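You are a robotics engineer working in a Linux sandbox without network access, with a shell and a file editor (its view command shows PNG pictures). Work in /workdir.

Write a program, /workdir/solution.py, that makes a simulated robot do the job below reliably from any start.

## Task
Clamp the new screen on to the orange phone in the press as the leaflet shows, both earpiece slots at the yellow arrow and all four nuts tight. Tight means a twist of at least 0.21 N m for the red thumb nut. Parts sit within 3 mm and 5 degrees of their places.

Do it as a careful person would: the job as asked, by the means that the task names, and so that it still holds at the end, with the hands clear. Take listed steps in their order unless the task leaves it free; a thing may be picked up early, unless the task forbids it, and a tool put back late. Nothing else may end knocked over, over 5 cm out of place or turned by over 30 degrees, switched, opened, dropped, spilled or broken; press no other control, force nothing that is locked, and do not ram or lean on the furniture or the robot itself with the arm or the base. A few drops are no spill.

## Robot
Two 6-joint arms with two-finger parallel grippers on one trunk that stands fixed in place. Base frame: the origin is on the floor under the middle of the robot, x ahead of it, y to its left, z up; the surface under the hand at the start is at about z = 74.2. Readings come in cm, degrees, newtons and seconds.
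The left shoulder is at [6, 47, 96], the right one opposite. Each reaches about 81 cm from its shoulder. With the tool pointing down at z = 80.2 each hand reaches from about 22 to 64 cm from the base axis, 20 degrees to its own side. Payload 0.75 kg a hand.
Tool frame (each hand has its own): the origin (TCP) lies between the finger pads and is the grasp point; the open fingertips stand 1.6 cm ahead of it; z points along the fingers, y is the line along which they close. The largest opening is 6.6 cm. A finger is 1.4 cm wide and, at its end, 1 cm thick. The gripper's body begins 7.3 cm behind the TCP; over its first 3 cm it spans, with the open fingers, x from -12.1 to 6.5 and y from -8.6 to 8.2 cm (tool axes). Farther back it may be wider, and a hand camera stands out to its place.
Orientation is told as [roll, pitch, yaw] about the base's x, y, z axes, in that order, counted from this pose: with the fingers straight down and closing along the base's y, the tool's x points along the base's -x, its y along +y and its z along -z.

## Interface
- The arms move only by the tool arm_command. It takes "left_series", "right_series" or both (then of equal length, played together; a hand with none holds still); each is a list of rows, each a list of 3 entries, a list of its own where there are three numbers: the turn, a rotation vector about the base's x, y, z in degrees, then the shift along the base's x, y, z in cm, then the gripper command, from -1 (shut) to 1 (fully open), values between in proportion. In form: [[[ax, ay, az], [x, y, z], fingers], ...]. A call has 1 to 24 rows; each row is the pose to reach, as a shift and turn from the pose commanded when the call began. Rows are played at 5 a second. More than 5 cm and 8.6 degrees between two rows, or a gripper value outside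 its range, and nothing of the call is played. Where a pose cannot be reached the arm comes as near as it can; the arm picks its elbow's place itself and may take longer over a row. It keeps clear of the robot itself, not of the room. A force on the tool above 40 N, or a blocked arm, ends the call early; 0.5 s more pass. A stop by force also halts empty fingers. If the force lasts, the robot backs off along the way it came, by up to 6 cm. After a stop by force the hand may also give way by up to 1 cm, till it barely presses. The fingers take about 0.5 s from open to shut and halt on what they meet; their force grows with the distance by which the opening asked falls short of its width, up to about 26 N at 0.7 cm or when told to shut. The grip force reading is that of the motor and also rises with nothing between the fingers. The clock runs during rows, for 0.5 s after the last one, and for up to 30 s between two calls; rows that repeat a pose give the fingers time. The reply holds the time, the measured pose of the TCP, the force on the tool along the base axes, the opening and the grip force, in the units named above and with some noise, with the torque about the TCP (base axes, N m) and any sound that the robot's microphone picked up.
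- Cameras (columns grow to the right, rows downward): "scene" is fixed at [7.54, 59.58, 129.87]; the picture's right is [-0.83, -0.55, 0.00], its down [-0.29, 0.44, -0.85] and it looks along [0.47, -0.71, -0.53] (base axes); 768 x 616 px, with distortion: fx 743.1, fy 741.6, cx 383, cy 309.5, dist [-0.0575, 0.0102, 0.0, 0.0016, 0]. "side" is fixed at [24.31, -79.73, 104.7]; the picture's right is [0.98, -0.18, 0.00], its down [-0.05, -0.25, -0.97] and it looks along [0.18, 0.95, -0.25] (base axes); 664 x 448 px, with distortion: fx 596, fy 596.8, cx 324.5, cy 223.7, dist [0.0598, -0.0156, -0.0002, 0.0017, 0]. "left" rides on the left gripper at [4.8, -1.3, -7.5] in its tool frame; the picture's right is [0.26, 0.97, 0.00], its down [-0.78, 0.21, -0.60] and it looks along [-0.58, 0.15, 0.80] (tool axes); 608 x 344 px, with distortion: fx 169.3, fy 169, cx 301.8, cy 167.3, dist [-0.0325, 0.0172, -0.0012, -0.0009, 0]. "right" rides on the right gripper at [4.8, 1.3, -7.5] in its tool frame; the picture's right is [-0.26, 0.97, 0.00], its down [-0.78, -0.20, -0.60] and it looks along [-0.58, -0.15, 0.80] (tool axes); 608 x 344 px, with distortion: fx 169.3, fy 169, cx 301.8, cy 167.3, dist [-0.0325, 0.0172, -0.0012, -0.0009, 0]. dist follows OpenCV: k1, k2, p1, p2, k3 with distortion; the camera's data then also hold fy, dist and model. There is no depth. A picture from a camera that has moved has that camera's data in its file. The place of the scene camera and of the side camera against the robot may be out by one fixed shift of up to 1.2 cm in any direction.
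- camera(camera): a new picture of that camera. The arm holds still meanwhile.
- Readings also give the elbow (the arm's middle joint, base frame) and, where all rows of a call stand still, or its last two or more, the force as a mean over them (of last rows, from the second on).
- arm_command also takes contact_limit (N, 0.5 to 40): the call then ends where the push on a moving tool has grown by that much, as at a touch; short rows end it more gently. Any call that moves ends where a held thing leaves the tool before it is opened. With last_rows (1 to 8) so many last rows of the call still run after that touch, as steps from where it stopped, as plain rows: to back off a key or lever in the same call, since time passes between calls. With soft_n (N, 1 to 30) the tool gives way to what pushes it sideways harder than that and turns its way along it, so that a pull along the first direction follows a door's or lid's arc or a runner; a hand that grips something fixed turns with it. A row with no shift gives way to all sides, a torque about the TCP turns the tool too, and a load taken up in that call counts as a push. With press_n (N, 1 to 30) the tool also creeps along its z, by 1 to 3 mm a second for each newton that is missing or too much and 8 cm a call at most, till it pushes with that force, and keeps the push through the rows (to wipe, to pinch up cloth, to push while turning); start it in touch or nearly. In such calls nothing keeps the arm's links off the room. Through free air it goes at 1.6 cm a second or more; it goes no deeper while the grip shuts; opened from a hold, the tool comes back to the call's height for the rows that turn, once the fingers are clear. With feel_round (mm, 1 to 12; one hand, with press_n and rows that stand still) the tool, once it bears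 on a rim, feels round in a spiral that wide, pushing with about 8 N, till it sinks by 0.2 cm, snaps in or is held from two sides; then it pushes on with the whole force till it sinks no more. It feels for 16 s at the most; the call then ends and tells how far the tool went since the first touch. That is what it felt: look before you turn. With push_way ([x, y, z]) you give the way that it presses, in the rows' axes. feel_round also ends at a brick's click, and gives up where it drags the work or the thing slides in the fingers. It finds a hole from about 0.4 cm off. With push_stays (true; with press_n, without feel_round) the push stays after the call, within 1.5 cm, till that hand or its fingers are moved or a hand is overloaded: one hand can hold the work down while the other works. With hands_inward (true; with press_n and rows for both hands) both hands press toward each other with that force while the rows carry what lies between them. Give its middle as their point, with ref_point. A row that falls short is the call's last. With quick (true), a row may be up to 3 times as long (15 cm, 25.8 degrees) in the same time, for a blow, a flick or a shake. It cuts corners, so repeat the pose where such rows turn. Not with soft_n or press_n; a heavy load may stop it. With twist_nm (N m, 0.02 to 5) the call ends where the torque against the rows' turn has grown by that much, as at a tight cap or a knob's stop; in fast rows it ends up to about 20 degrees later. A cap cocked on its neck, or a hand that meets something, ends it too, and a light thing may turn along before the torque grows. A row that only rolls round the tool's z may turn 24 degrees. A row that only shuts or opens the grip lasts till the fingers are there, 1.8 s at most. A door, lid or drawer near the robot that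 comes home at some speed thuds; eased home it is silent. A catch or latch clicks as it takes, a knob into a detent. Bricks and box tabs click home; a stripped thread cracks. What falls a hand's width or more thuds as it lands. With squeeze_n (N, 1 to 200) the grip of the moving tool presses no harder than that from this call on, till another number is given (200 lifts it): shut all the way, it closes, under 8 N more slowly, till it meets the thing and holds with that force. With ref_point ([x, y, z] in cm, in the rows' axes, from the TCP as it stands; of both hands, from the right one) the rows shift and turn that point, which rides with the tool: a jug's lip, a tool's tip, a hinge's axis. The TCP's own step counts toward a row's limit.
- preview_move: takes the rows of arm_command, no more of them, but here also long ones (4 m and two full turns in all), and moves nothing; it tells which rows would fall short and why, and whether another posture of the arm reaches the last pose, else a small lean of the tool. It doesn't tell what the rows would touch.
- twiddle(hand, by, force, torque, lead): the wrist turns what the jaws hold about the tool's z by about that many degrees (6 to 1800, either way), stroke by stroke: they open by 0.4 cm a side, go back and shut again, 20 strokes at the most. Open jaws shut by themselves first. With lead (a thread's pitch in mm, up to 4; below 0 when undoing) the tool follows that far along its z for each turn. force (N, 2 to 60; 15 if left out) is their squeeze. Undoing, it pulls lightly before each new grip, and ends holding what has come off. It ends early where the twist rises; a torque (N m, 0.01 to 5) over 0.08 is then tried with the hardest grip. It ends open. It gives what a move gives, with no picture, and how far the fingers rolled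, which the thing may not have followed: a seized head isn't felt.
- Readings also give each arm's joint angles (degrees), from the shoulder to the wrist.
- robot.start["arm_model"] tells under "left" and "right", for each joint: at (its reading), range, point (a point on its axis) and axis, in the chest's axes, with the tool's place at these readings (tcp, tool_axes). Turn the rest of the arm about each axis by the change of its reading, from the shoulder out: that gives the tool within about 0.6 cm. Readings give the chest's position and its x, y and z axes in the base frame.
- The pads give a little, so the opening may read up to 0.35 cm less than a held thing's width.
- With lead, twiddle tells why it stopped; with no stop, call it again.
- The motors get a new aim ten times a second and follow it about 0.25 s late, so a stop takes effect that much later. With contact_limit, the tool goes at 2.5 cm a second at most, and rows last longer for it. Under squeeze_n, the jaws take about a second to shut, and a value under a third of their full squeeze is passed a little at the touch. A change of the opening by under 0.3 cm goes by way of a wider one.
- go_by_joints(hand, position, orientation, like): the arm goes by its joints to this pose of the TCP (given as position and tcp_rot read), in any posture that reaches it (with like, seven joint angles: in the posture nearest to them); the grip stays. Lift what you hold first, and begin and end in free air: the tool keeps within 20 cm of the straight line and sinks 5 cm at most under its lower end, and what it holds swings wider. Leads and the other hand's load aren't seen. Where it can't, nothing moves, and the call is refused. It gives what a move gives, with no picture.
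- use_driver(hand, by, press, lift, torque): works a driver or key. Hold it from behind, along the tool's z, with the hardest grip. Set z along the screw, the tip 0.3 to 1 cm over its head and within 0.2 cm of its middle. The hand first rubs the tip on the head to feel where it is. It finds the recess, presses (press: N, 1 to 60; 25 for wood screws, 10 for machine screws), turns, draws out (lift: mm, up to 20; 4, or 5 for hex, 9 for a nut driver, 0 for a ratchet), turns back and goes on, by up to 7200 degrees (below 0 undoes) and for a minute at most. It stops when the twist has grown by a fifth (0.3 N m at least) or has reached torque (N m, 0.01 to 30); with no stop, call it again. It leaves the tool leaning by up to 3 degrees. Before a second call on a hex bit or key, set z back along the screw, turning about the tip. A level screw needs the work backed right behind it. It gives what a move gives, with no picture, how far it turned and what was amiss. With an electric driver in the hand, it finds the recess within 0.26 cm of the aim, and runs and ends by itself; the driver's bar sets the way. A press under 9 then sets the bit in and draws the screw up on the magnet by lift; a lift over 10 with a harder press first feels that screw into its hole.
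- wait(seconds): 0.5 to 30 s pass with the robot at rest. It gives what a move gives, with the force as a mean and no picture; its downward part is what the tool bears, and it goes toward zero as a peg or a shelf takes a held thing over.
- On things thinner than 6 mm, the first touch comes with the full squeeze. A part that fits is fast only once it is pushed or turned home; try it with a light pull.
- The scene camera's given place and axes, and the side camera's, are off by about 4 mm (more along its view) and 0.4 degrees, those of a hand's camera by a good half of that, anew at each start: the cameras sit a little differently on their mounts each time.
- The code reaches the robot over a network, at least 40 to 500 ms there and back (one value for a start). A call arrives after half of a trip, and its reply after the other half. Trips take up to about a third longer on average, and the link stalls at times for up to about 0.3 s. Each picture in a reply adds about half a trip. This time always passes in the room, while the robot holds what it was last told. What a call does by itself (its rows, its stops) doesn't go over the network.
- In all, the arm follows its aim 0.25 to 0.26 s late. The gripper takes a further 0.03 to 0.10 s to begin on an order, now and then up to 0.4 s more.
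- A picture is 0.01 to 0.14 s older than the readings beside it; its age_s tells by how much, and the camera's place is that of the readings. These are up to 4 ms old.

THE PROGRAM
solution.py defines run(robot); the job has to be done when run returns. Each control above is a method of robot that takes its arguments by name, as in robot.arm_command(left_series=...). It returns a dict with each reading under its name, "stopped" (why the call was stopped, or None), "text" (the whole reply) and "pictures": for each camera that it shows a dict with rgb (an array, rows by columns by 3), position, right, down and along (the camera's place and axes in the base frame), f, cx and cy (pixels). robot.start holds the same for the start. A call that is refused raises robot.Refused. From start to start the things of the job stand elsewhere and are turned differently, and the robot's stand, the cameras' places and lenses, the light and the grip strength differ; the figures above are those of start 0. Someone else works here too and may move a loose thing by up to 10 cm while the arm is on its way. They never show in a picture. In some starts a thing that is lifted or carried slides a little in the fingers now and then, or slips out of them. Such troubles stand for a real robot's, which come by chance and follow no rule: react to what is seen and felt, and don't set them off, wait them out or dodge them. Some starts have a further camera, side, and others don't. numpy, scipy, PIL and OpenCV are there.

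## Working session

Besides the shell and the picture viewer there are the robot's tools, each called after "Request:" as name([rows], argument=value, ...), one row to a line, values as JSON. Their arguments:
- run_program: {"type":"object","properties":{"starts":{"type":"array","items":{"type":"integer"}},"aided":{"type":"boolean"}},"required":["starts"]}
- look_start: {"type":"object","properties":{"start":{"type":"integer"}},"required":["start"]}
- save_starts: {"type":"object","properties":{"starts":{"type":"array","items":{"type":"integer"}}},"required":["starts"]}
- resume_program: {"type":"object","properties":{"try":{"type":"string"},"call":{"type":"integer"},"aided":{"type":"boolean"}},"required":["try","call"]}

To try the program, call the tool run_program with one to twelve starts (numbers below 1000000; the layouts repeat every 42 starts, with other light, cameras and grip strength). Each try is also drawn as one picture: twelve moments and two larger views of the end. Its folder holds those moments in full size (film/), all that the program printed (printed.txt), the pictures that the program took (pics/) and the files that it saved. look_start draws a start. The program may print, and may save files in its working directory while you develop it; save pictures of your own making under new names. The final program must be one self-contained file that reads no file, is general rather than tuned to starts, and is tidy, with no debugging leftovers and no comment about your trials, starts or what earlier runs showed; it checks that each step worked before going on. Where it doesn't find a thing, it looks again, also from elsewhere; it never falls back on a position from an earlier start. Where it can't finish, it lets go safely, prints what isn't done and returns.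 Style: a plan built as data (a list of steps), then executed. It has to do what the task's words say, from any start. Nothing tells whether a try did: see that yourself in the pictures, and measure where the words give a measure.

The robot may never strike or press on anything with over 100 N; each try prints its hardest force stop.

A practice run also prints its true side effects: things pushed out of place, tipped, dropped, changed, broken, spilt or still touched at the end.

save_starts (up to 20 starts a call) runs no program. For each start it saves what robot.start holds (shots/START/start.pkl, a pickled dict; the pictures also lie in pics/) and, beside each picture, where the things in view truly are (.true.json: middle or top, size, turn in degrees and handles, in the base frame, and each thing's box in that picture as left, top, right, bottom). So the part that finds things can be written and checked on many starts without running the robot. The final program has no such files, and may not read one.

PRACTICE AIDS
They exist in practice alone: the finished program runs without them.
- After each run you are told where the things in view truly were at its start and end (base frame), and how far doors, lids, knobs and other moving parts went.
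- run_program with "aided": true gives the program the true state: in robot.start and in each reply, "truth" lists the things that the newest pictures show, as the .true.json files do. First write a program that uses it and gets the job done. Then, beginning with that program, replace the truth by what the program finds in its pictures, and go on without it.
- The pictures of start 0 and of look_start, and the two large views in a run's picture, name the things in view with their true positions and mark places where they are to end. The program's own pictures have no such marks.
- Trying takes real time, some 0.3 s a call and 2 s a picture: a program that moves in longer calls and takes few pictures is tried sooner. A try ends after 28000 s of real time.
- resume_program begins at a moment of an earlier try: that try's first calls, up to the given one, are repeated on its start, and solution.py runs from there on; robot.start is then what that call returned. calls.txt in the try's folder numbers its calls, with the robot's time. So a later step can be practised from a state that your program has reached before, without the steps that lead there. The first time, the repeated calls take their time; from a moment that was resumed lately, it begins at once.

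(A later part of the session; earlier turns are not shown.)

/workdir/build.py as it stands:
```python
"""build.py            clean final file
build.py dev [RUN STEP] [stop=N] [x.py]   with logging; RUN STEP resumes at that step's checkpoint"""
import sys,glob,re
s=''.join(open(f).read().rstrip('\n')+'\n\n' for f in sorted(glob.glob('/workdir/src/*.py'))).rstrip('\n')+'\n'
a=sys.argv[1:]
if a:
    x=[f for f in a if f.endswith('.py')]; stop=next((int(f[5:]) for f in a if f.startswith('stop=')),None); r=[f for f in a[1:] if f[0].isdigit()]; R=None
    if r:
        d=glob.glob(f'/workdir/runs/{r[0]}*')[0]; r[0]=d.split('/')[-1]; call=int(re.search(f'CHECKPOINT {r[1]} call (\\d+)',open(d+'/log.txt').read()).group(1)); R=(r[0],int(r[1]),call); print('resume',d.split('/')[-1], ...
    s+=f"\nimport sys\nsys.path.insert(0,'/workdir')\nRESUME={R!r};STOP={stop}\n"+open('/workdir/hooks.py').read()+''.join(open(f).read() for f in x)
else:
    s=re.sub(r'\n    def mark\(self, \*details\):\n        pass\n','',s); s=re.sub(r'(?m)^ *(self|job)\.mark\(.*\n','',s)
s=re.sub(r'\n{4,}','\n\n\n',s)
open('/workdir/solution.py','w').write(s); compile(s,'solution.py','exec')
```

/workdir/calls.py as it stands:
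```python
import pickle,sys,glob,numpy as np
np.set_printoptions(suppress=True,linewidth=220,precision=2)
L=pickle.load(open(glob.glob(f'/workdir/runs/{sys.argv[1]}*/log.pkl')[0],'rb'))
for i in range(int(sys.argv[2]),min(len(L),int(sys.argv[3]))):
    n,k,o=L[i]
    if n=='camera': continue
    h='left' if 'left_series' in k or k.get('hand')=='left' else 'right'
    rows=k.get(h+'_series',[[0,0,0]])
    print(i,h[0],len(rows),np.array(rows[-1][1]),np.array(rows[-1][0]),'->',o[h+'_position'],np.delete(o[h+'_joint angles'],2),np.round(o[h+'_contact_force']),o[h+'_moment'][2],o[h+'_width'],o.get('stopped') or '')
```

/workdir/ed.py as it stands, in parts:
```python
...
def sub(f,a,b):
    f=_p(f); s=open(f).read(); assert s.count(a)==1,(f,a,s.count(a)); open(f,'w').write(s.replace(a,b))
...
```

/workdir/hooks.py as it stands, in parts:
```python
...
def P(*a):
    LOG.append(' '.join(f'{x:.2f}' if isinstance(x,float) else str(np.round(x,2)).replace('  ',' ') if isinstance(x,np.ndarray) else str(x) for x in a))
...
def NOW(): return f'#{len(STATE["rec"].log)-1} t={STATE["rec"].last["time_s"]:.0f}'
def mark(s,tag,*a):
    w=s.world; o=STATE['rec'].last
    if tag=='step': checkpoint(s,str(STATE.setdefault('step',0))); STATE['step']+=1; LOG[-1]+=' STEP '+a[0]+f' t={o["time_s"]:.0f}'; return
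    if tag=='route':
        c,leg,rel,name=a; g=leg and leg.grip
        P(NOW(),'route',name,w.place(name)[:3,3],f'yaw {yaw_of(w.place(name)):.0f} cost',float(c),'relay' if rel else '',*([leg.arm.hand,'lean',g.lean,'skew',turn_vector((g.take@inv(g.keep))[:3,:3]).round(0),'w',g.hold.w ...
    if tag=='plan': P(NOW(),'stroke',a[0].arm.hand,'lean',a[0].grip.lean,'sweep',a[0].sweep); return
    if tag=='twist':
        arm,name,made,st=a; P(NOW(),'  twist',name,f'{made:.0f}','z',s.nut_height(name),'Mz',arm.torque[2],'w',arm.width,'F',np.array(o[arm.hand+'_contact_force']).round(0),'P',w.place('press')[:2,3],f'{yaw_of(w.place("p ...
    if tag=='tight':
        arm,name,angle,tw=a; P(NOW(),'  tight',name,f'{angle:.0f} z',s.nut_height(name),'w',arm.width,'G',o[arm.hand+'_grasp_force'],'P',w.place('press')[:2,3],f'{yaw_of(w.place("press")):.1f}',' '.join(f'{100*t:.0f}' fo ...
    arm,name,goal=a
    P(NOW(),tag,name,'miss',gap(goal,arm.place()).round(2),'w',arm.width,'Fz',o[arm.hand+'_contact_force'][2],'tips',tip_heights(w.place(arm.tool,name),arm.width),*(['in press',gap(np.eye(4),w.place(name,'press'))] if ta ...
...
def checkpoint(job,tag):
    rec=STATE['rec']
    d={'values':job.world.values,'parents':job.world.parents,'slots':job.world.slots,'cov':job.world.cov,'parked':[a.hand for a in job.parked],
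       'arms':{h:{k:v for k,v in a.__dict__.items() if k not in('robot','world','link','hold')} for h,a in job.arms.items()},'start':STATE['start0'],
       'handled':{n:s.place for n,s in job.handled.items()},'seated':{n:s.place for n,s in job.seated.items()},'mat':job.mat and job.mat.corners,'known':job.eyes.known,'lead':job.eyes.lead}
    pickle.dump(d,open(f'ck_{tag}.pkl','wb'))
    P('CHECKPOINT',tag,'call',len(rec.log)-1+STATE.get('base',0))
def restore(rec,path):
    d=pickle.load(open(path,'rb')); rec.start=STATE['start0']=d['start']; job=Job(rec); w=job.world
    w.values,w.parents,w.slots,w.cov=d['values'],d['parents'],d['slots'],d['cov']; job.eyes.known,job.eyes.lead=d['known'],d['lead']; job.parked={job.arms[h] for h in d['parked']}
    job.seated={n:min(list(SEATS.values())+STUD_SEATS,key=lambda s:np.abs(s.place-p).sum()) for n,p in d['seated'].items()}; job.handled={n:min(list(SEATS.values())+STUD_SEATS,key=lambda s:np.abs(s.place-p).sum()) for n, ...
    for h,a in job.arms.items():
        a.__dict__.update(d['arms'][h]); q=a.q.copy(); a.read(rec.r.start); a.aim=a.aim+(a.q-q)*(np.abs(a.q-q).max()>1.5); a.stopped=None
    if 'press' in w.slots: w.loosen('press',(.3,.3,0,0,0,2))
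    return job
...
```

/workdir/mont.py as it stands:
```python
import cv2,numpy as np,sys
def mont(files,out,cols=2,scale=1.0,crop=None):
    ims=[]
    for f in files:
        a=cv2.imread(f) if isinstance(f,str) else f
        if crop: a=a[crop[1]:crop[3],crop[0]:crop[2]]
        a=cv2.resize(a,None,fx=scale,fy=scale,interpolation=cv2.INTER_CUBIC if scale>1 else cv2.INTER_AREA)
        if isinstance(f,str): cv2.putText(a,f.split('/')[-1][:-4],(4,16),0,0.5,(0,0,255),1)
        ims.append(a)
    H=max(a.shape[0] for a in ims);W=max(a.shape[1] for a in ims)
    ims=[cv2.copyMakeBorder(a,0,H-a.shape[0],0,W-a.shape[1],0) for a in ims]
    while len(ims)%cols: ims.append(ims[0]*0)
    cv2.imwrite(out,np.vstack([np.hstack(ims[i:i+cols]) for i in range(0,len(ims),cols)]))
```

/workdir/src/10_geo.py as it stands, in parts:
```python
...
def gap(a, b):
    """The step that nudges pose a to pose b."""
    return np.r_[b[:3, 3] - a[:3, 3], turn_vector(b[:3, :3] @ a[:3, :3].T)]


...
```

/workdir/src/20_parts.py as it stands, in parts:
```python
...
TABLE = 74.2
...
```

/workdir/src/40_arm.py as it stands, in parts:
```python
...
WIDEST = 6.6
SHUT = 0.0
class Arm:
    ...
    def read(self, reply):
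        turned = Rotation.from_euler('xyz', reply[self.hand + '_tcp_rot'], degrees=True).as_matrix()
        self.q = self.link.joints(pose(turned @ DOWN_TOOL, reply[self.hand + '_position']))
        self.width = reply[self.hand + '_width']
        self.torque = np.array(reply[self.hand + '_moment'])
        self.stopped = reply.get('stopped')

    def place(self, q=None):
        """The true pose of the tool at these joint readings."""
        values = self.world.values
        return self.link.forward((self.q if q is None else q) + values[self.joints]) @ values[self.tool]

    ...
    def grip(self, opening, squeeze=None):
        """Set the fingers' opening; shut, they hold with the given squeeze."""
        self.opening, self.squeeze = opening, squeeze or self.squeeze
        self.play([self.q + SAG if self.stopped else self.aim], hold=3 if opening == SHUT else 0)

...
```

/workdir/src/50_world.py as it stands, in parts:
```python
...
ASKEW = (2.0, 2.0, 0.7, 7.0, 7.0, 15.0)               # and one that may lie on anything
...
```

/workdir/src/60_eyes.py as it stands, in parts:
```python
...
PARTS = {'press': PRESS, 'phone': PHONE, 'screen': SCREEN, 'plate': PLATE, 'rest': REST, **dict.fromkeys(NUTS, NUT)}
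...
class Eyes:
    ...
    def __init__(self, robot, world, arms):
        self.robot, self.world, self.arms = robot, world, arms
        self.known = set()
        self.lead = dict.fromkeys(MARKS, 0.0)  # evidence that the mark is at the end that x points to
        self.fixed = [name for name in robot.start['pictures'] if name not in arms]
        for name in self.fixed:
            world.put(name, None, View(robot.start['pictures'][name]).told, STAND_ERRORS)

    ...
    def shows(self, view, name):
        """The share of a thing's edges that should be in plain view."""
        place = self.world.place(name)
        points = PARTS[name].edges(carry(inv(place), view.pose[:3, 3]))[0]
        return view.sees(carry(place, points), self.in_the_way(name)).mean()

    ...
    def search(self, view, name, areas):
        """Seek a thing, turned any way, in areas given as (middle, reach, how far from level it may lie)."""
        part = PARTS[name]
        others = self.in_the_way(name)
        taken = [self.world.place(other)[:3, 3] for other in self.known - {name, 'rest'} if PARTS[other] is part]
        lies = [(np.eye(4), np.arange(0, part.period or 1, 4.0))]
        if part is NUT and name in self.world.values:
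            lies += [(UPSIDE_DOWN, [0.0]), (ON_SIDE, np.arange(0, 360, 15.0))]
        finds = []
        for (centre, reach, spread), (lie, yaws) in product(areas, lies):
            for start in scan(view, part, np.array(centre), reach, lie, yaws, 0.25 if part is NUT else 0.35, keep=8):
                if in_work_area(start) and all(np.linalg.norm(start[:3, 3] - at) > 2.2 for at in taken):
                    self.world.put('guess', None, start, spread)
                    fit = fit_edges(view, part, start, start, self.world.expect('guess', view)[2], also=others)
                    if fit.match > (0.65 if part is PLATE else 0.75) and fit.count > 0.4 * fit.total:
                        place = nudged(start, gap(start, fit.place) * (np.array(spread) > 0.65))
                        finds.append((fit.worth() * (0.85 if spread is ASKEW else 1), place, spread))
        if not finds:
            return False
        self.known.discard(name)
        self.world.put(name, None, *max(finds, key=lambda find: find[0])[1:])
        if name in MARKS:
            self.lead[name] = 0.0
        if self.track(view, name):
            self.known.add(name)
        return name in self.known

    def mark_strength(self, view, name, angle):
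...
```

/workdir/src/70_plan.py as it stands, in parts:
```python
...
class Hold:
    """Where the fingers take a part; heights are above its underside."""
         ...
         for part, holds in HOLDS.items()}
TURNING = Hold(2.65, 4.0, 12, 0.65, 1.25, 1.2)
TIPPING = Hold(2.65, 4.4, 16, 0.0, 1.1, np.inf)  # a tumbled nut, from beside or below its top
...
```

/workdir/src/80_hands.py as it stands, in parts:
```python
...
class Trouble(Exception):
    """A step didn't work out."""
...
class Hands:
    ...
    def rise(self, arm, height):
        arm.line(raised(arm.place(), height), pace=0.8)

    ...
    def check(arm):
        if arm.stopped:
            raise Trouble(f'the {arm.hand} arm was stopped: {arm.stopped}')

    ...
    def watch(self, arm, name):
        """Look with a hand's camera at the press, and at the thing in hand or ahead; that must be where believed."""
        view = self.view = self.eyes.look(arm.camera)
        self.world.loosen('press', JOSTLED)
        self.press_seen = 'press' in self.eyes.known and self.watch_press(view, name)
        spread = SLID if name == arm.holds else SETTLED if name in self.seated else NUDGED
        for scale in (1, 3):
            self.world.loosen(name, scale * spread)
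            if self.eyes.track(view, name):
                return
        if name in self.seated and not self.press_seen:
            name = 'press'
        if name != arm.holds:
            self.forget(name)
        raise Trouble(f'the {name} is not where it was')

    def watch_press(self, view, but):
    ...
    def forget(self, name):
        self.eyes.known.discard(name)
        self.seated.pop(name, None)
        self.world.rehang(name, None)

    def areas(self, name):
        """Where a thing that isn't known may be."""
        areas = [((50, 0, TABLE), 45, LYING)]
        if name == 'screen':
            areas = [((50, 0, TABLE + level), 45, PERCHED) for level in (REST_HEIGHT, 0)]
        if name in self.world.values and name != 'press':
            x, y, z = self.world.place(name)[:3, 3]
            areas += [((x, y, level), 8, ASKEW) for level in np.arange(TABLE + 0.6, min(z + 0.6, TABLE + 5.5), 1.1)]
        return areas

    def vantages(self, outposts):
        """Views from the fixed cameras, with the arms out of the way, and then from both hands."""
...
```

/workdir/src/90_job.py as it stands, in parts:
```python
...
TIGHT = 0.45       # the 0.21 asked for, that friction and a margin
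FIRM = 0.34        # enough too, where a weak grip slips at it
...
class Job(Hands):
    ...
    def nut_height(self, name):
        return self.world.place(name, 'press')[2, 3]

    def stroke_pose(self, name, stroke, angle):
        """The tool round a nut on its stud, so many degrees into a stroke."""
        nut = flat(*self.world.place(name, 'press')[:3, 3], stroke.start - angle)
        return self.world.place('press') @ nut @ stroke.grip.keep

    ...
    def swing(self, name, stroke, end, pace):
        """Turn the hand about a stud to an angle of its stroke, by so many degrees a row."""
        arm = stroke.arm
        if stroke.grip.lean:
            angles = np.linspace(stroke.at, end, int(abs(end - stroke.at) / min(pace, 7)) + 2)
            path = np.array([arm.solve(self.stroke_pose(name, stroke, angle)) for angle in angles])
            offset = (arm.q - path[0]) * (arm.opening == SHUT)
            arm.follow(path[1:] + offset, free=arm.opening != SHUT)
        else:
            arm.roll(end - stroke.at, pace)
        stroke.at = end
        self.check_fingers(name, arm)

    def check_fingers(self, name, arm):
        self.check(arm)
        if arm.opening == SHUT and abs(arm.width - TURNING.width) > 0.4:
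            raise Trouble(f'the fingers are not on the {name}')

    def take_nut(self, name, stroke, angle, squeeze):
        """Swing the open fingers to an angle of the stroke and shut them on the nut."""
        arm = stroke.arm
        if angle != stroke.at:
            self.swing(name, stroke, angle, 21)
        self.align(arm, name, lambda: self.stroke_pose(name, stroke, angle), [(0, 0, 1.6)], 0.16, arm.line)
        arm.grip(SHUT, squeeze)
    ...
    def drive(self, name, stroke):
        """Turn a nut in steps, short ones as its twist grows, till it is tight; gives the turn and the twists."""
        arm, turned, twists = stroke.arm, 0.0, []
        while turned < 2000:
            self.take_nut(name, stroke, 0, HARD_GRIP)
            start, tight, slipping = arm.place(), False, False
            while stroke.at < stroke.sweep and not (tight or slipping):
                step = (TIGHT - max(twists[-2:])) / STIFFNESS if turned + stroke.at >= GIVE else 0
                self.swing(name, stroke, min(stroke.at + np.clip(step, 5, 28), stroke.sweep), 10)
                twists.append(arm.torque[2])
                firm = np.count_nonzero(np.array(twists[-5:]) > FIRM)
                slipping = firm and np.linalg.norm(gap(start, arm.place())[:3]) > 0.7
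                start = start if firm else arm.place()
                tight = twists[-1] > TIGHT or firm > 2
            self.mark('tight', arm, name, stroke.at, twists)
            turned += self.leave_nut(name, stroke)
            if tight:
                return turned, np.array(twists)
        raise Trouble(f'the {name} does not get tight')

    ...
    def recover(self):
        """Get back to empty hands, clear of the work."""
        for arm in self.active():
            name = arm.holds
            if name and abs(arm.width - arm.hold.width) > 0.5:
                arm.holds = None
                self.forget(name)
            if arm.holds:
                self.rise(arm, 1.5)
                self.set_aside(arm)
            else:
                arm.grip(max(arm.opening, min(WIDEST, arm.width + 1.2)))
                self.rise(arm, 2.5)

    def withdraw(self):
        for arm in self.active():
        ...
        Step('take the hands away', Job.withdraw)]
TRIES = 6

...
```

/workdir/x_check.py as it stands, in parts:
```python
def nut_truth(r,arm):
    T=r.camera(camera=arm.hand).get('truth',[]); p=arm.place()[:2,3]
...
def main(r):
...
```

```bash
cd /workdir && python calls.py 027_start29 439 452 | cut -c1-200; grep -n "" runs/027_start29/calls.txt | sed -n 446,449p | cut -c1-400
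```

```text
440 r 2 [-0.16 -0.06  2.87] [0.13 0.25 0.07] -> [52.9, -15.8, 80.3] [ 46.3  44.8  82.5 -56.5  47.8 104.7] [11. 11. -8.] 0.26 2.7 
441 r 24 [ 2.45 21.07  2.54] [ 1.48 -1.02 58.14] -> [55.45, 4.96, 83.57] [47.5 60.6 43.6 -7.3 33.  15.9] [-14. -17.   4.] -0.02 2.7 
442 r 2 [ 0.34  0.08 -0.77] [ 0.58 -0.39 -0.51] -> [55.74, 5.2, 82.93] [47.5 61.9 42.7 -7.8 31.7 16.8] [-5. -6.  3.] -0.06 2.7 
444 r 4 [ 0.26 -0.18 -2.14] [-0.88  0.27 -0.55] -> [55.86, 4.93, 80.67] [47.5 64.3 42.  -9.5 31.1 18.2] [-14. -16.   5.] -0.05 2.7 
446 r 8 [-0.09  0.34  0.14] [ 0.79 -0.13  0.01] -> [55.93, 5.36, 80.75] [47.6 64.9 40.9 -8.9 30.7 18.1] [-16. -20.   4.] 0.01 2.7 
447 r 8 [-0.06 -0.35 -0.06] [-0.85  0.01  0.09] -> [55.75, 4.79, 80.25] [47.4 64.4 42.4 -8.9 31.1 17.5] [ -8. -10.   1.] -0.02 2.7 stopped in row 3 (right hand): the force on the tool passed its limit
448 r 3 [0.26 0.37 4.22] [ 1.47 -1.28  0.19] -> [56.01, 5.01, 82.37] [47.4 63.1 41.1 -8.4 33.  17.3] [ 3.  3. -8.] 0.02 2.7 
449 r 1 [0.1  0.13 1.13] [ 0.42 -0.37  0.04] -> [56.08, 5.21, 83.37] [47.4 62.6 40.4 -7.9 33.8 16.7] [ 2.  1. -7.] 0.06 2.7 
450 r 11 [-12.6    7.54  -4.67] [-1.75  1.    4.85] -> [43.87, 13.21, 82.03] [ 60.8  60.5  47.4 -21.1  30.6  34.1] [ 0. -2.  2.] 0.01 2.7 
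451 r 6 [ 0.55 -0.54 -3.63] [-0.47  0.59 -0.99] -> [43.97, 12.28, 77.94] [ 60.3  63.6  48.8 -22.9  28.   36.5] [ -9. -16.   6.] -0.1 2.7 
446:446 778.7 s arm_command
447:447 779.8 s arm_command
448:448 781.0 s arm_command
449:449 782.2 s arm_command
```

```bash
cd /workdir && cat > e.py <<'EOF'
from ed import *
sub('80_hands.py','''        if name in self.seated and not self.press_seen:
            name = 'press'
        if name != arm.holds:
            self.forget(name)
        raise Trouble(f'the {name} is not where it was')
''','''        if name in self.seated and self.eyes.shows(view, name) < 0.4:
            raise Trouble(f'the {name} is out of sight')
        if name in self.seated and not self.press_seen:
            name = 'press'
        if name != arm.holds:
            self.eyes.disproved.append(self.eyes.finds[name])
            self.forget(name)
        raise Trouble(f'the {name} is not where it was')
''')
sub('80_hands.py','''min(z + 0.6, TABLE + 5.5), 1.1)]
''','''min(z + 0.6, TABLE + 5.5), 1.1)]
        if name in self.handled:
            areas.append(((self.world.place('press') @ self.handled[name].place)[:3, 3], 2, ASKEW))
''')
sub('60_eyes.py','''        self.known = set()
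''','''        self.known = set()
        self.finds, self.disproved = {}, []    # which camera found a thing where, and finds that didn't hold
''')
sub('60_eyes.py','''if PARTS[other] is part]
''','''if PARTS[other] is part]
        taken += [at for camera, at in self.disproved if camera == view.camera]
''')
sub('60_eyes.py','''            self.known.add(name)
        return name in self.known
''','''            self.known.add(name)
            self.finds[name] = view.camera, self.world.place(name)[:3, 3]
''')
sub('60_eyes.py','''        if not finds:
            return False
''','''        if not finds:
            return
''')
sub('90_job.py','''        stroke.at = end
        self.check_fingers(name, arm)

    def check_fingers(self, name, arm):
        self.check(arm)
        if arm.opening == SHUT and abs(arm.width - TURNING.width) > 0.4:
            raise Trouble(f'the fingers are not on the {name}')
''','''        stroke.at = end
        self.check_fingers(name, stroke)

    def stray(self, name, stroke):
        """How far the hand is to the side of where its stroke should have it."""
        return gap(self.stroke_pose(name, stroke, stroke.at), stroke.arm.place())[:2]

    def check_fingers(self, name, stroke):
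        arm = stroke.arm
        self.check(arm)
        pinching = arm.opening == SHUT and abs(arm.width - TURNING.width) > 0.4
        if pinching or np.linalg.norm(self.stray(name, stroke)) > 1.4:
            raise Trouble(f'the fingers are not on the {name}')
''')
sub('90_job.py','''        self.check_fingers(name, arm)
        stroke.taken''','''        self.check_fingers(name, stroke)
        stroke.taken''')
sub('90_job.py','''            start, tight, slipping = arm.place(), False, False
''','''            start, tight, slipping = self.stray(name, stroke), False, False
''')
sub('90_job.py','''                firm = np.count_nonzero(np.array(twists[-5:]) > FIRM)
                slipping = firm and np.linalg.norm(gap(start, arm.place())[:3]) > 0.7
                start = start if firm else arm.place()
                tight = twists[-1] > TIGHT or firm > 2
            self.mark('tight', arm, name, stroke.at, twists)
''','''                slipping = np.linalg.norm(self.stray(name, stroke) - start) > 0.6
                tight = twists[-1] > TIGHT or np.count_nonzero(np.array(twists[-5:]) > FIRM) > 2
            self.mark('tight', arm, name, stroke.at, twists, self.stray(name, stroke) - start)
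''')
sub('90_job.py','''            else:
                arm.grip(max(arm.opening, min(WIDEST, arm.width + 1.2)))
                self.rise(arm, 2.5)
''','''            else:
                arm.grip(arm.opening or min(WIDEST, arm.width + 1.2))
                self.rise(arm, 2.5)
''')
sub('90_job.py','TRIES = 6','TRIES = 8')
sub('70_plan.py','TURNING = Hold(2.65, 4.0,','TURNING = Hold(2.65, 4.2,')
EOF
python e.py && python - <<'EOF'
s=open('hooks.py').read()
s=s.replace("arm,name,angle,tw=a; P(NOW(),'  tight',name,f'{angle:.0f} z',s.nut_height(name),","arm,name,angle,tw,st=a; P(NOW(),'  tight',name,f'{angle:.0f} z',s.nut_height(name),f's{np.linalg.norm(st):.1f}',")
s=s.replace("'known':job.eyes.known,","'finds':job.eyes.finds,'known':job.eyes.known,")
s=s.replace("job.eyes.known,job.eyes.lead=d['known'],d['lead'];","job.eyes.known,job.eyes.lead=d['known'],d['lead']; job.eyes.finds=d.get('finds',{n:('',np.zeros(3)) for n in PARTS});")
open('hooks.py','w').write(s)
EOF
grep -n "eyes.search" src/*; python t4.py 1 2>&1 | tail -30 | cut -c1-200
```

```text
src/80_hands.py:143:                    self.eyes.search(view, name, [(self.world.place(name)[:3, 3], 12, LYING)])
src/80_hands.py:209:                self.eyes.search(view, name, self.areas(name))
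src/90_job.py:24:                    self.eyes.search(view, name, self.areas(name))
 1 |l0 0.0 |l5 0.2 |l30 2.2 || l15 0.8 [l0/335] l-20 1.4 [l0/335] r25 1.6 [l0/335] l-35 2.9 [l0/335] 8s
 3 |l15 0.9 |l10 3.1> |l40s40 6.0 || r15 0.6 [r-15/105] r15 0.8 [l0/335] r35 2.3 [l-10/120] r0 0.1 [r0/335] 7s
 5 |l5 0.1 |l0/8 3.7 |l-40s40 8.0 || l20 1.2 [l-15/105] r35 2.6 [l0/335] r0 2.7> [l0/335] r15 0.5 [l0/335] 8s
 7 |l0 0.1 |l0 0.2 |l30E 3.3 || r15 0.6 [l-10/120] r-25 1.8 [l0/335] r5 2.6> [l0/335] r5 0.2 [l0/335] 8s
 9 |l0 0.0 |l0 0.1 |l25s10 2.3 || l10 0.3 [l0/335] l25 1.4 [l-5/170] r10 0.4 [l0/335] r15 3.2> [l0/335] 8s
11 |l5 0.1 |l0 0.3 |l35s30 4.7 || l30 1.9 [l-15/85] r-35 2.9 [l0/335] r25 3.8> [l0/335] r35 2.6 [l0/335] 10s
13 |l10 0.3 |l0 1.8 |l35s20 4.2 || r10 0.3 [r-5/165] r15 0.7 [l0/335] r30 1.7 [l0/335] r5 0.1 [r0/335] 5s
15 |l5 0.2 |l5 0.2 |l30s30 4.1 || r15 0.5 [r-15/125] r20 0.8 [l0/335] r30 2.2 [l0/335] r15 0.5 [r0/335] 6s
17 |l5 0.2 |l0 0.5 |l30s30 4.0 || r15 0.6 [r-15/115] r25 1.2 [l0/335] r35 2.5 [l0/335] r5 0.2 [l0/335] 6s
19 |l0 0.0 |l0 0.0 |l15 0.8 || l20 0.8 [l0/335] r35 2.4 [l0/335] r0 2.2> [l0/335] r15 0.6 [l0/335] 7s
21 |l15 1.3 |l15/4e38 3.7 |r25 1.4 || r35 2.5 [l-15/95] r5 0.1 [r0/335] r20 0.8 [l0/335] r20 0.9 [r-20/80] 7s
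23 |l0 0.1 |l0 0.2 |r30 2.7 || r5 0.1 [r0/335] r10 0.3 [l0/335] r20 0.9 [l0/335] r10 0.3 [l0/335] 6s
25 |l0 0.1 |l5 0.5 |l35s30 4.7 || r35 2.7 [l-15/120] r35 2.6 [l0/335] r20 3.5> [l0/335] r25 1.5 [l0/335] 8s
27 |l20 1.8 |l30s8/4 5.2 |r35s-40 5.2 || r5 0.1 [l0/335] r5 0.1 [r0/335] r0 0.1 [r0/335] r20 0.9 [r-20/100] 6s
29 |l25 1.6 |l15 4.1> |r35s-40 5.5 || r25 1.6 [r-35/60] r-30 2.1 [l0/335] r-45 5.2 [l-25/60] r10 0.4 [r-10/130] 6s
31 |l0 0.1 |l0 0.1 |r25s-30 3.4 || r15 0.5 [r-15/125] r25 1.2 [l0/335] r35 2.5 [l0/335] r5 0.1 [l0/335] 7s
33 |l5 0.1 |l0 0.2 |l35s30 4.8 || r-35 2.7 [l-20/95] r5 3.0> [l0/335] r15 3.1> [l0/335] r20 1.0 [l0/335] 10s
35 |l0 0.5 |l-5 0.4 |r35s-10 3.8 || r15 0.5 [r-15/130] r5 0.1 [l0/335] r20 1.1 [l0/335] r5 0.1 [r0/335] 7s
37 |l0 0.0 |l10 0.8 |l35s10 3.6 || l20 0.9 [l-10/135] r30 1.9 [l0/335] r10 2.8> [l0/335] r10 0.4 [l0/335] 7s
39 |l35 3.1 |l15s8/12e33 14.0> |r25 1.4 || r15 0.8 [r-15/90] r25 1.4 [l0/335] r-35 3.2 [l-25/40] r5 0.2 [r0/335] 7s
41 |l15 0.5 |l10 0.9 |r25 1.8 || r0 0.0 [r0/335] r0 0.1 [l0/335] r10 0.4 [l-5/165] r5 0.1 [r0/335] 6s
```

```bash
cd /workdir && python build.py dev x_check.py
```

```text
(no output)
```

Request:
run_program(starts=[39,1,4,6,7], aided=true)

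```text
start 39: the program ran to its end; ended at 169 s after 82 calls; force stops 0; side effects: none; picture: runs/028_start39/film.png
truly, at the start (base frame, cm): screen press middle [50.1, -0.6, 76.5], turned -100.0 degrees; orange phone middle [48.0, 28.3, 74.6], turned 46.0 degrees; new phone screen middle [63.1, 17.3, 75.6], turned 64.0 degrees; clear press plate middle [61.4, -25.5, 76.0], turned -93.0 degrees; red thumb nut middle [40.0, -17.4, 75.0], turned 77.0 degrees; red thumb nut middle [45.1, -23.1, 75.0], turned -60.0 degrees; red thumb nut middle [49.2, -17.3, 75.0], turned 78.0 degrees; red thumb nut middle [43.1, -29.1, 75.0], turned -20.0 degrees; screen rest middle [63.1, 17.3, 74.8], turned -116.0 degrees; new port board middle [44.0, 42.0, 75.6], turned 0.0 degrees; board rest middle [44.0, 42.0, 74.8], turned -90.0 degrees; yellow cloth middle [38.2, -54.7, 75.8]
truly, at the end (base frame, cm): screen press middle [50.1, -0.6, 76.5], turned -100.0 degrees; orange phone middle [50.2, -0.7, 76.4], turned -100.0 degrees; new phone screen middle [63.1, 17.3, 75.6], turned 64.0 degrees; clear press plate middle [61.4, -25.5, 76.0], turned -93.0 degrees; red thumb nut middle [40.0, -17.4, 75.0], turned 77.0 degrees; red thumb nut middle [45.1, -23.1, 75.0], turned -60.0 degrees; red thumb nut middle [49.2, -17.3, 75.0], turned 78.0 degrees; red thumb nut middle [43.1, -29.1, 75.0], turned -20.0 degrees; new port board middle [44.0, 42.0, 75.6], turned 0.0 degrees; board rest middle [44.0, 42.0, 74.8], turned -90.0 degrees; yellow cloth middle [38.2, -54.7, 75.8]; yellow scrap tray middle [60.5, 42.0, 75.1], turned -90.0 degrees; blue tray middle [60.5, -55.5, 75.5], turned -90.0 degrees; burnt port board middle [63.0, 55.0, 74.4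], turned -10.0 degrees
the screen is out of reach
the screen is out of reach
the screen is out of reach
the screen is out of reach
the screen is out of reach
the screen is out of reach
the screen is out of reach
the screen is out of reach
Not done: lay the screen on the phone; lay the plate on the screen; screw a nut on to stud 1; screw a nut on to stud 2; screw a nut on to stud 3; screw a nut on to stud 4; level the plate; tighten the nuts crosswise

start 1: the program ran to its end; ended at 1847 s after 1021 calls; force stops 0; side effects: none; picture: runs/028_start1/film.png
truly, at the start (base frame, cm): screen press middle [42.7, 16.1, 76.5], turned 88.0 degrees; orange phone middle [47.1, 35.0, 74.6], turned -135.0 degrees; new phone screen middle [60.3, 28.7, 75.6], turned 92.0 degrees; clear press plate middle [59.6, 9.9, 76.0], turned 10.0 degrees; red thumb nut middle [39.7, -10.1, 75.0], turned 22.0 degrees; red thumb nut middle [42.9, -3.7, 75.0], turned -86.0 degrees; red thumb nut middle [55.8, -1.7, 75.0], turned 115.0 degrees; red thumb nut middle [49.1, -1.7, 75.0], turned -20.0 degrees; screen rest middle [60.3, 28.7, 74.8], turned -88.0 degrees; new port board middle [44.0, 52.0, 75.6], turned 0.0 degrees; board rest middle [44.0, 52.0, 74.8], turned -90.0 degrees
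truly, at the end (base frame, cm): screen press middle [40.6, 16.3, 76.5], turned 74.0 degrees; orange phone middle [40.7, 16.3, 76.4], turned 74.0 degrees; new phone screen middle [51.1, 25.3, 74.4], turned 113.0 degrees; clear press plate middle [40.5, 16.2, 78.6], turned -106.0 degrees; red thumb nut middle [43.5, 10.2, 78.9], turned -10.0 degrees; red thumb nut middle [37.8, 22.3, 78.9], turned 147.0 degrees; red thumb nut middle [46.2, 19.9, 78.7], turned 78.0 degrees; red thumb nut middle [35.0, 12.7, 78.6], turned 161.0 degrees; yellow cloth middle [38.2, -44.7, 75.8]; new port board middle [44.0, 52.0, 75.6], turned 0.0 degrees; board rest middle [44.0, 52.0, 74.8], turned -90.0 degrees; blue tray middle [60.5, -45.5, 75.5], turned -90.0 degrees; screen rest middle [60.3, 28.7, 74.8], turned -88.0 degrees; yellow scrap tray middle [60.5, 52.0, 75.1], turned -90.0 degrees
the screen cannot be seated as it is held
the left arm was stopped: stopped in row 11 (left hand): the
the fingers did not get round the screen
the screen is not in the hand
the screen is not where it was
the screen is not in the hand
the nut 2 is not where it was
the nut 4 is not where it was
the nut 2 is not where it was
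the nut 3 hangs too low in the fingers
the nut 3 hangs too low in the fingers
the nut 3 is not where it was
the nut 2 is not where it was
Done.

start 4: the program ran to its end; ended at 1314 s after 706 calls; force stops 0; side effects: none; picture: runs/028_start4/film.png
truly, at the start (base frame, cm): screen press middle [40.2, 2.0, 76.5], turned -98.0 degrees; orange phone middle [41.4, 20.7, 74.6], turned -61.0 degrees; new phone screen middle [58.1, 19.9, 75.6], turned 79.0 degrees; clear press plate middle [56.4, 2.8, 76.0], turned -85.0 degrees; red thumb nut middle [35.5, -18.4, 75.0], turned -42.0 degrees; red thumb nut middle [42.6, -20.1, 75.0], turned -73.0 degrees; red thumb nut middle [37.0, -11.9, 75.0], turned 48.0 degrees; red thumb nut middle [52.5, -11.1, 75.0], turned -158.0 degrees; yellow cloth middle [33.2, -49.7, 75.8]
truly, at the end (base frame, cm): screen press middle [38.7, 2.6, 76.5], turned -107.0 degrees; orange phone middle [38.7, 2.6, 76.4], turned -107.0 degrees; new phone screen middle [38.8, 2.5, 76.8], turned -107.0 degrees; clear press plate middle [38.7, 2.5, 78.8], turned -107.0 degrees; red thumb nut middle [36.0, 8.7, 78.9], turned 70.0 degrees; red thumb nut middle [44.4, 6.1, 78.9], turned 13.0 degrees; red thumb nut middle [41.5, -3.5, 78.9], turned 149.0 degrees; red thumb nut middle [33.1, -0.9, 78.9], turned 144.0 degrees; yellow cloth middle [33.2, -49.7, 75.8]; new port board middle [39.0, 47.0, 75.6], turned 0.0 degrees; board rest middle [39.0, 47.0, 74.8], turned -90.0 degrees; yellow scrap tray middle [55.5, 47.0, 75.1], turned -90.0 degrees; blue tray middle [55.5, -50.5, 75.5], turned -90.0 degrees; screen rest middle [58.0, 19.9, 74.8], turned -101.0 degrees
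Done.

start 6: the program ran to its end; ended at 1465 s after 904 calls; force stops 0; side effects: none; picture: runs/028_start6/film.png
truly, at the start (base frame, cm): screen press middle [40.7, 6.2, 76.5], turned -77.0 degrees; orange phone middle [43.5, 24.8, 74.6], turned -84.0 degrees; new phone screen middle [54.6, 27.2, 75.6], turned 78.0 degrees; clear press plate middle [56.4, 6.7, 76.0], turned -96.0 degrees; red thumb nut middle [47.7, -7.7, 75.0], turned -156.0 degrees; red thumb nut middle [36.7, -8.9, 75.0], turned 80.0 degrees; red thumb nut middle [43.4, -16.8, 75.0], turned 60.0 degrees; red thumb nut middle [52.1, -24.1, 75.0], turned -99.0 degrees; screen rest middle [54.6, 27.2, 74.8], turned -102.0 degrees; new port board middle [39.0, 47.0, 75.6], turned 0.0 degrees; board rest middle [39.0, 47.0, 74.8], turned -90.0 degrees; yellow scrap tray middle [55.5, 47.0, 75.1], turned -90.0 degrees; screen carton middle [75.0, 35.0, 77.0], turned -88.0 degrees; press leaflet middle [74.9, 4.0, 87.3], turned -90.0 degrees; burnt port board middle [58.0, 60.0, 74.4], turned -10.0 degrees
truly, at the end (base frame, cm): screen press middle [39.7, 6.7, 76.5], turned -74.0 degrees; orange phone middle [39.7, 6.7, 76.4], turned -74.0 degrees; new phone screen middle [39.7, 6.6, 76.8], turned -74.0 degrees; clear press plate middle [39.8, 6.7, 78.8], turned -74.0 degrees; red thumb nut middle [36.9, 0.7, 78.9], turned -171.0 degrees; red thumb nut middle [34.1, 10.3, 78.9], turned 104.0 degrees; red thumb nut middle [45.3, 3.2, 78.9], turned 142.0 degrees; red thumb nut middle [42.5, 12.7, 78.9], turned -26.0 degrees; yellow cloth middle [33.2, -49.7, 75.8]; new port board middle [39.0, 47.0, 75.6], turned 0.0 degrees; board rest middle [39.0, 47.0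, 74.8], turned -90.0 degrees; yellow scrap tray middle [55.5, 47.0, 75.1], turned -90.0 degrees; blue tray middle [55.5, -50.5, 75.5], turned -90.0 degrees; screen rest middle [54.6, 27.2, 74.8], turned -102.0 degrees; burnt port board middle [58.0, 60.0, 74.4], turned -10.0 degrees
the phone is not where it was
the phone is not in the hand
the screen cannot be seated as it is held
the press is not where it was
the nut 3 is not where it was
Done.

start 7: the program ran to its end; ended at 1460 s after 798 calls; force stops 0; side effects: none; picture: runs/028_start7/film.png
truly, at the start (base frame, cm): screen press middle [41.2, 6.3, 76.5], turned -99.0 degrees; orange phone middle [41.9, 28.1, 74.6], turned -68.0 degrees; new phone screen middle [55.2, 20.2, 75.6], turned 89.0 degrees; clear press plate middle [56.3, 4.7, 76.0], turned 83.0 degrees; red thumb nut middle [41.2, -11.3, 75.0], turned -37.0 degrees; red thumb nut middle [37.2, -18.9, 75.0], turned 94.0 degrees; red thumb nut middle [48.4, -10.4, 75.0], turned 10.0 degrees; red thumb nut middle [53.2, -19.2, 75.0], turned -52.0 degrees; screen rest middle [55.2, 20.2, 74.8], turned -91.0 degrees; new port board middle [39.0, 47.0, 75.6], turned 0.0 degrees; board rest middle [39.0, 47.0, 74.8], turned -90.0 degrees
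truly, at the end (base frame, cm): screen press middle [40.1, 6.7, 76.5], turned -99.0 degrees; orange phone middle [40.2, 6.6, 76.4], turned -99.0 degrees; new phone screen middle [40.2, 6.6, 76.8], turned -99.0 degrees; clear press plate middle [40.1, 6.6, 78.8], turned 81.0 degrees; red thumb nut middle [36.6, 12.3, 78.9], turned -107.0 degrees; red thumb nut middle [43.7, 1.1, 78.9], turned -69.0 degrees; red thumb nut middle [45.3, 10.9, 78.9], turned 57.0 degrees; red thumb nut middle [35.0, 2.5, 78.9], turned -112.0 degrees; yellow cloth middle [33.2, -49.7, 75.8]; new port board middle [39.0, 47.0, 75.6], turned 0.0 degrees; board rest middle [39.0, 47.0, 74.8], turned -90.0 degrees; yellow scrap tray middle [55.5, 47.0, 75.1], turned -90.0 degrees; blue tray middle [55.5, -50.5, 75.5], turned -90.0 degrees; screen rest middle [55.2, 20.2, 74.8], turned -91.0 degrees; burnt port board middle [58.0, 60.0, 74.4], turned -10.0 degrees
Done.
```

```bash
cd /workdir; W=210 ./lg 028_start1 'zzzz' | sed -n '/STEP lay the screen/,/STEP screw a nut on to stud 1/p' | sed 's/  */ /g' | grep -v 'press ok'
```

```text
CHECKPOINT 2 call 43 STEP lay the screen on the phone t=87
#43 t=87 route screen [60.98 28.48 75.46] yaw 92 cost 0.32 left lean 5 skew [0. 0. 0.] w 5.75
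 v17 left screen ok 1.00 216/216 0.10 lead 1.24
 v18 left screen ok 1.00 215/216 0.03 lead 1.73
 v19 left screen ok 1.00 206/216 0.03 lead 2.25
#53 t=107 down screen miss [-0.13 -0.11 -0.18 0. 0.25 -0.23] w 6.60 Fz 1.40 tips [-0.32 -0.35] z 1.23 tilt 0.2
 v20 left screen ok 0.91 172/216 0.23 lead 2.75
#56 t=111 lifted screen miss [ 0.03 -0.06 -0.2 0.2 0.55 0.05] w 5.69 Fz -7.40 tips [-0.32 -0.37] z 3.45 tilt 0.5
#56 t=111 TROUBLE lay the screen on the phone : the screen cannot be seated as it is held
 v21 left screen ok 0.92 175/216 0.00 lead 3.32
 v22 left screen ok 1.00 216/216 0.19 lead 3.83
#63 t=123 aside screen miss [0. 0. 0. 0. 0. 0.] w 6.62 Fz -7.30 tips [3.71 3.62] z 0.00 tilt 0.0
#63 t=123 route screen [52. 32.09 74.2 ] yaw 80 cost 0.02 left lean 0 skew [0. 0. 0.] w 5.75
 v23 left screen ok 1.00 215/216 0.04 lead 4.55
 v23 left nut 1 FAIL 0.29 16/60 0.00
 v23 left nut 1 ok 0.91 53/60 0.03
 v23 left nut 3 ok 0.94 57/60 0.35
 v23 left nut 4 ok 0.86 52/60 0.31
 v24 left screen ok 1.00 203/216 0.07 lead 5.26
 v25 left screen ok 1.00 196/216 0.01 lead 5.98
 v26 left screen ok 1.00 195/216 0.04 lead 6.69
 v27 left screen ok 1.00 202/216 0.05 lead 7.39
#76 t=147 down screen miss [ 0.2 -0.19 0.2 -0.13 -0.41 0.01] w 6.62 Fz 2.50 tips [0.18 0.14] z 0.05 tilt 0.2
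 v28 left screen ok 1.00 187/216 0.31 lead 8.09
#79 t=151 lifted screen miss [-0.05 -0.13 0.29 -0.34 -0.51 0.11] w 5.68 Fz -7.60 tips [0.16 0.11] z 2.39 tilt 0.3
#81 t=155 TROUBLE lay the screen on the phone : the left arm was stopped: stopped in row 11 (left hand): the held thing left the tool; the commanded pose is now the measured one
 v29 left screen ok 1.00 136/216 0.60 lead 0.00
#85 t=161 route screen [51.11 25.06 75.83] yaw 102 cost 0.17 left lean 5 skew [0. 0. 0.] w 5.75
 v30 left screen ok 1.00 181/216 0.71 lead 0.53
 v31 left screen ok 1.00 200/216 0.04 lead 1.09
 v32 left screen ok 0.98 200/216 0.03 lead 1.68
 v33 left screen ok 0.98 200/216 0.01 lead 2.26
 v34 left screen ok 0.97 199/216 0.02 lead 2.83
#98 t=190 down screen miss [-0.01 -0.27 0.55 -0.04 -0.02 0.37] w 6.45 Fz 13.00 tips [0.59 0.59] z 1.05 tilt 20.9
#98 t=190 TROUBLE lay the screen on the phone : the fingers did not get round the screen
#100 t=194 route screen [51.34 24.93 75.25] yaw 102 cost 0.68 left lean 5 skew [0. 0. 0.] w 5.75
 v35 left screen ok 1.00 185/216 0.02 lead 3.39
 v36 left screen ok 1.00 195/216 0.03 lead 3.99
 v37 left screen ok 0.99 208/216 0.03 lead 4.56
 v38 left screen ok 0.99 208/216 0.01 lead 5.17
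 v39 left screen ok 0.99 208/216 0.02 lead 5.77
#111 t=208 down screen miss [ 0.16 -0.14 0.53 -0.04 -0.5 0.44] w 6.52 Fz 10.50 tips [0.59 0.64] z 1.07 tilt 20.7
#113 t=214 TROUBLE lay the screen on the phone : the screen is not in the hand
 v40 left screen ok 0.93 126/216 0.25 lead 0.00
#117 t=219 route screen [51.35 25.08 75.65] yaw 105 cost 0.02 left lean 0 skew [0. 0. 0.] w 5.75
 v41 left screen FAIL 0.39 83/216 0.00
 v41 left screen FAIL 0.40 85/216 0.00
#121 t=234 TROUBLE lay the screen on the phone : the screen is not where it was
 v44 scene screen ok 1.00 216/216 0.07 lead 0.63
#129 t=251 route screen [51.25 25.04 75.16] yaw 104 cost 1.86 left lean 5 skew [ 0. -0. 8.] w 5.75
 v45 left screen ok 1.00 177/216 0.04 lead 0.63
 v46 left screen ok 1.00 177/216 0.03 lead 1.19
 v47 left screen ok 0.97 185/216 0.08 lead 1.76
 v48 left screen ok 0.97 186/216 0.03 lead 2.36
 v49 left screen ok 0.97 189/216 0.01 lead 2.93
#143 t=278 down screen miss [-0.08 -0.22 0.48 0.33 0.33 1. ] w 6.47 Fz 14.20 tips [0.52 0.5 ] z 1.05 tilt 22.2
#145 t=286 TROUBLE lay the screen on the phone : the screen is not in the hand
 v50 left screen ok 0.85 165/216 0.00 lead 0.39
CHECKPOINT 3 call 149 STEP lay the plate on the screen t=291
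#149 t=291 route plate [60.34 9.58 74.1 ] yaw 10 cost 2.54 left lean 25 skew [ -0. -0. -10.] w 1.75
 v51 left plate ok 1.00 188/242 0.20
 v52 left plate ok 1.00 175/230 0.03
 v53 left plate ok 1.00 151/242 0.05
#159 t=318 down plate miss [-0.2 -0.08 -0.26 0.31 0.39 -0.23] w 4.61 Fz 3.80 tips [1.32 1.35] z -0.09 tilt 0.2
 v54 left plate ok 1.00 113/242 0.20
#162 t=323 lifted plate miss [-0.31 -0.22 -0.25 0.11 -0.31 9.84] w 1.72 Fz -9.50 tips [1.35 1.34] z 1.27 tilt 1.1
 v55 left plate ok 1.00 48/78 0.34
 v56 left plate ok 1.00 48/78 0.03
 align [-0.05 0.05 0. ] looks 1 moves 4
#174 t=353 hover plate miss [-0.05 0.05 2.1 -0.03 0.05 0.05] w 1.72 Fz 1.50 tips [1.65 1.65] in press [0.05 0.05 5. 0.05 0.03 0.05]
#175 t=355 jiggle plate miss [ 0.25 -0.03 1.13 -0.97 0.39 1.04] w 1.86 Fz 25.60 tips [1.65 1.65] z 4.07 tilt 0.9
 v57 left plate ok 1.00 50/78 0.05
#177 t=360 seated plate miss [ 0.21 -0.16 1.06 -1.25 0.47 1.31] w 1.89 Fz 19.30 tips [1.61 1.62] in press [-0.23 -0.24 4. 0.42 1.26 1.31]
 v58 left plate ok 1.00 47/78 0.08
 align [-0.01 0.02 0.06] looks 1 moves 4
#183 t=373 hover plate miss [-0.01 0.02 2.16 0.04 0.12 -0.08] w 1.74 Fz 2.10 tips [1.53 1.54] in press [ 0.02 0.01 5.06 0.12 -0.03 -0.08]
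 v59 left plate ok 1.00 47/78 0.01
#185 t=375 seated plate miss [-0.08 -0.08 -0.19 0.23 0.05 0.04] w 1.74 Fz 1.90 tips [1.52 1.53] in press [-0.07 0.08 2.71 0.06 -0.23 0.04]
 v60 left plate ok 1.00 66/66 0.20
#188 t=379 left plate miss [0. 0. 0. 0. 0. 0.] w 2.77 Fz -7.10 tips [5.47 5.49] in press [-0.05 0.08 2.51 -0.01 -0.05 0.05]
CHECKPOINT 4 call 188 STEP screw a nut on to stud 1 t=379
```

```bash
cd /workdir && ls runs/028_start1/pics | sed -n '45,60p' | tr '\n' ' '; ls runs/028_start1/*.jpg | head -30 | tr '\n' ' '; python -c "
from mont import mont
d='runs/028_start1/'
import glob
f=[glob.glob(d+'m_034*')[0],glob.glob(d+'m_049*')[0],glob.glob(d+'fail_041*')[0],glob.glob(d+'m_057*')[0]]
mont(f,'v.png',2,0.7)"
```

```text
068_left.json 068_left.png 071_left.json 071_left.png 075_left.json 075_left.png 080_left.json 080_left.png 084_left.json 084_left.png 087_left.json 087_left.png 091_left.json 091_left.png 093_left.json 093_left.png runs/028_start1/fail_007_nut3.jpg runs/028_start1/fail_007_phone.jpg runs/028_start1/fail_007_screen.jpg runs/028_start1/fail_023_nut1.jpg runs/028_start1/fail_041_screen.jpg runs/028_start1/fail_082_nut2.jpg runs/028_start1/fail_083_nut1.jpg runs/028_start1/fail_084_nut2.jpg runs/028_start1/fail_085_nut4.jpg runs/028_start1/fail_095_nut1.jpg runs/028_start1/fail_095_nut2.jpg runs/028_start1/fail_095_plate.jpg runs/028_start1/fail_096_press.jpg runs/028_start1/fail_098_nut2.jpg runs/028_start1/fail_100_press.jpg runs/028_start1/fail_110_nut1.jpg runs/028_start1/fail_110_nut2.jpg runs/028_start1/fail_111_nut1.jpg runs/028_start1/fail_111_nut2.jpg runs/028_start1/fail_112_nut1.jpg runs/028_start1/fail_112_nut2.jpg runs/028_start1/fail_113_nut1.jpg runs/028_start1/fail_113_nut2.jpg runs/028_start1/fail_126_plate.jpg runs/028_start1/fail_127_nut2.jpg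 runs/028_start1/fail_128_nut3.jpg runs/028_start1/fail_156_nut2.jpg runs/028_start1/fail_156_press.jpg runs/028_start1/fail_159_plate.jpg runs/028_start1/fail_174_nut4.jpg 
```

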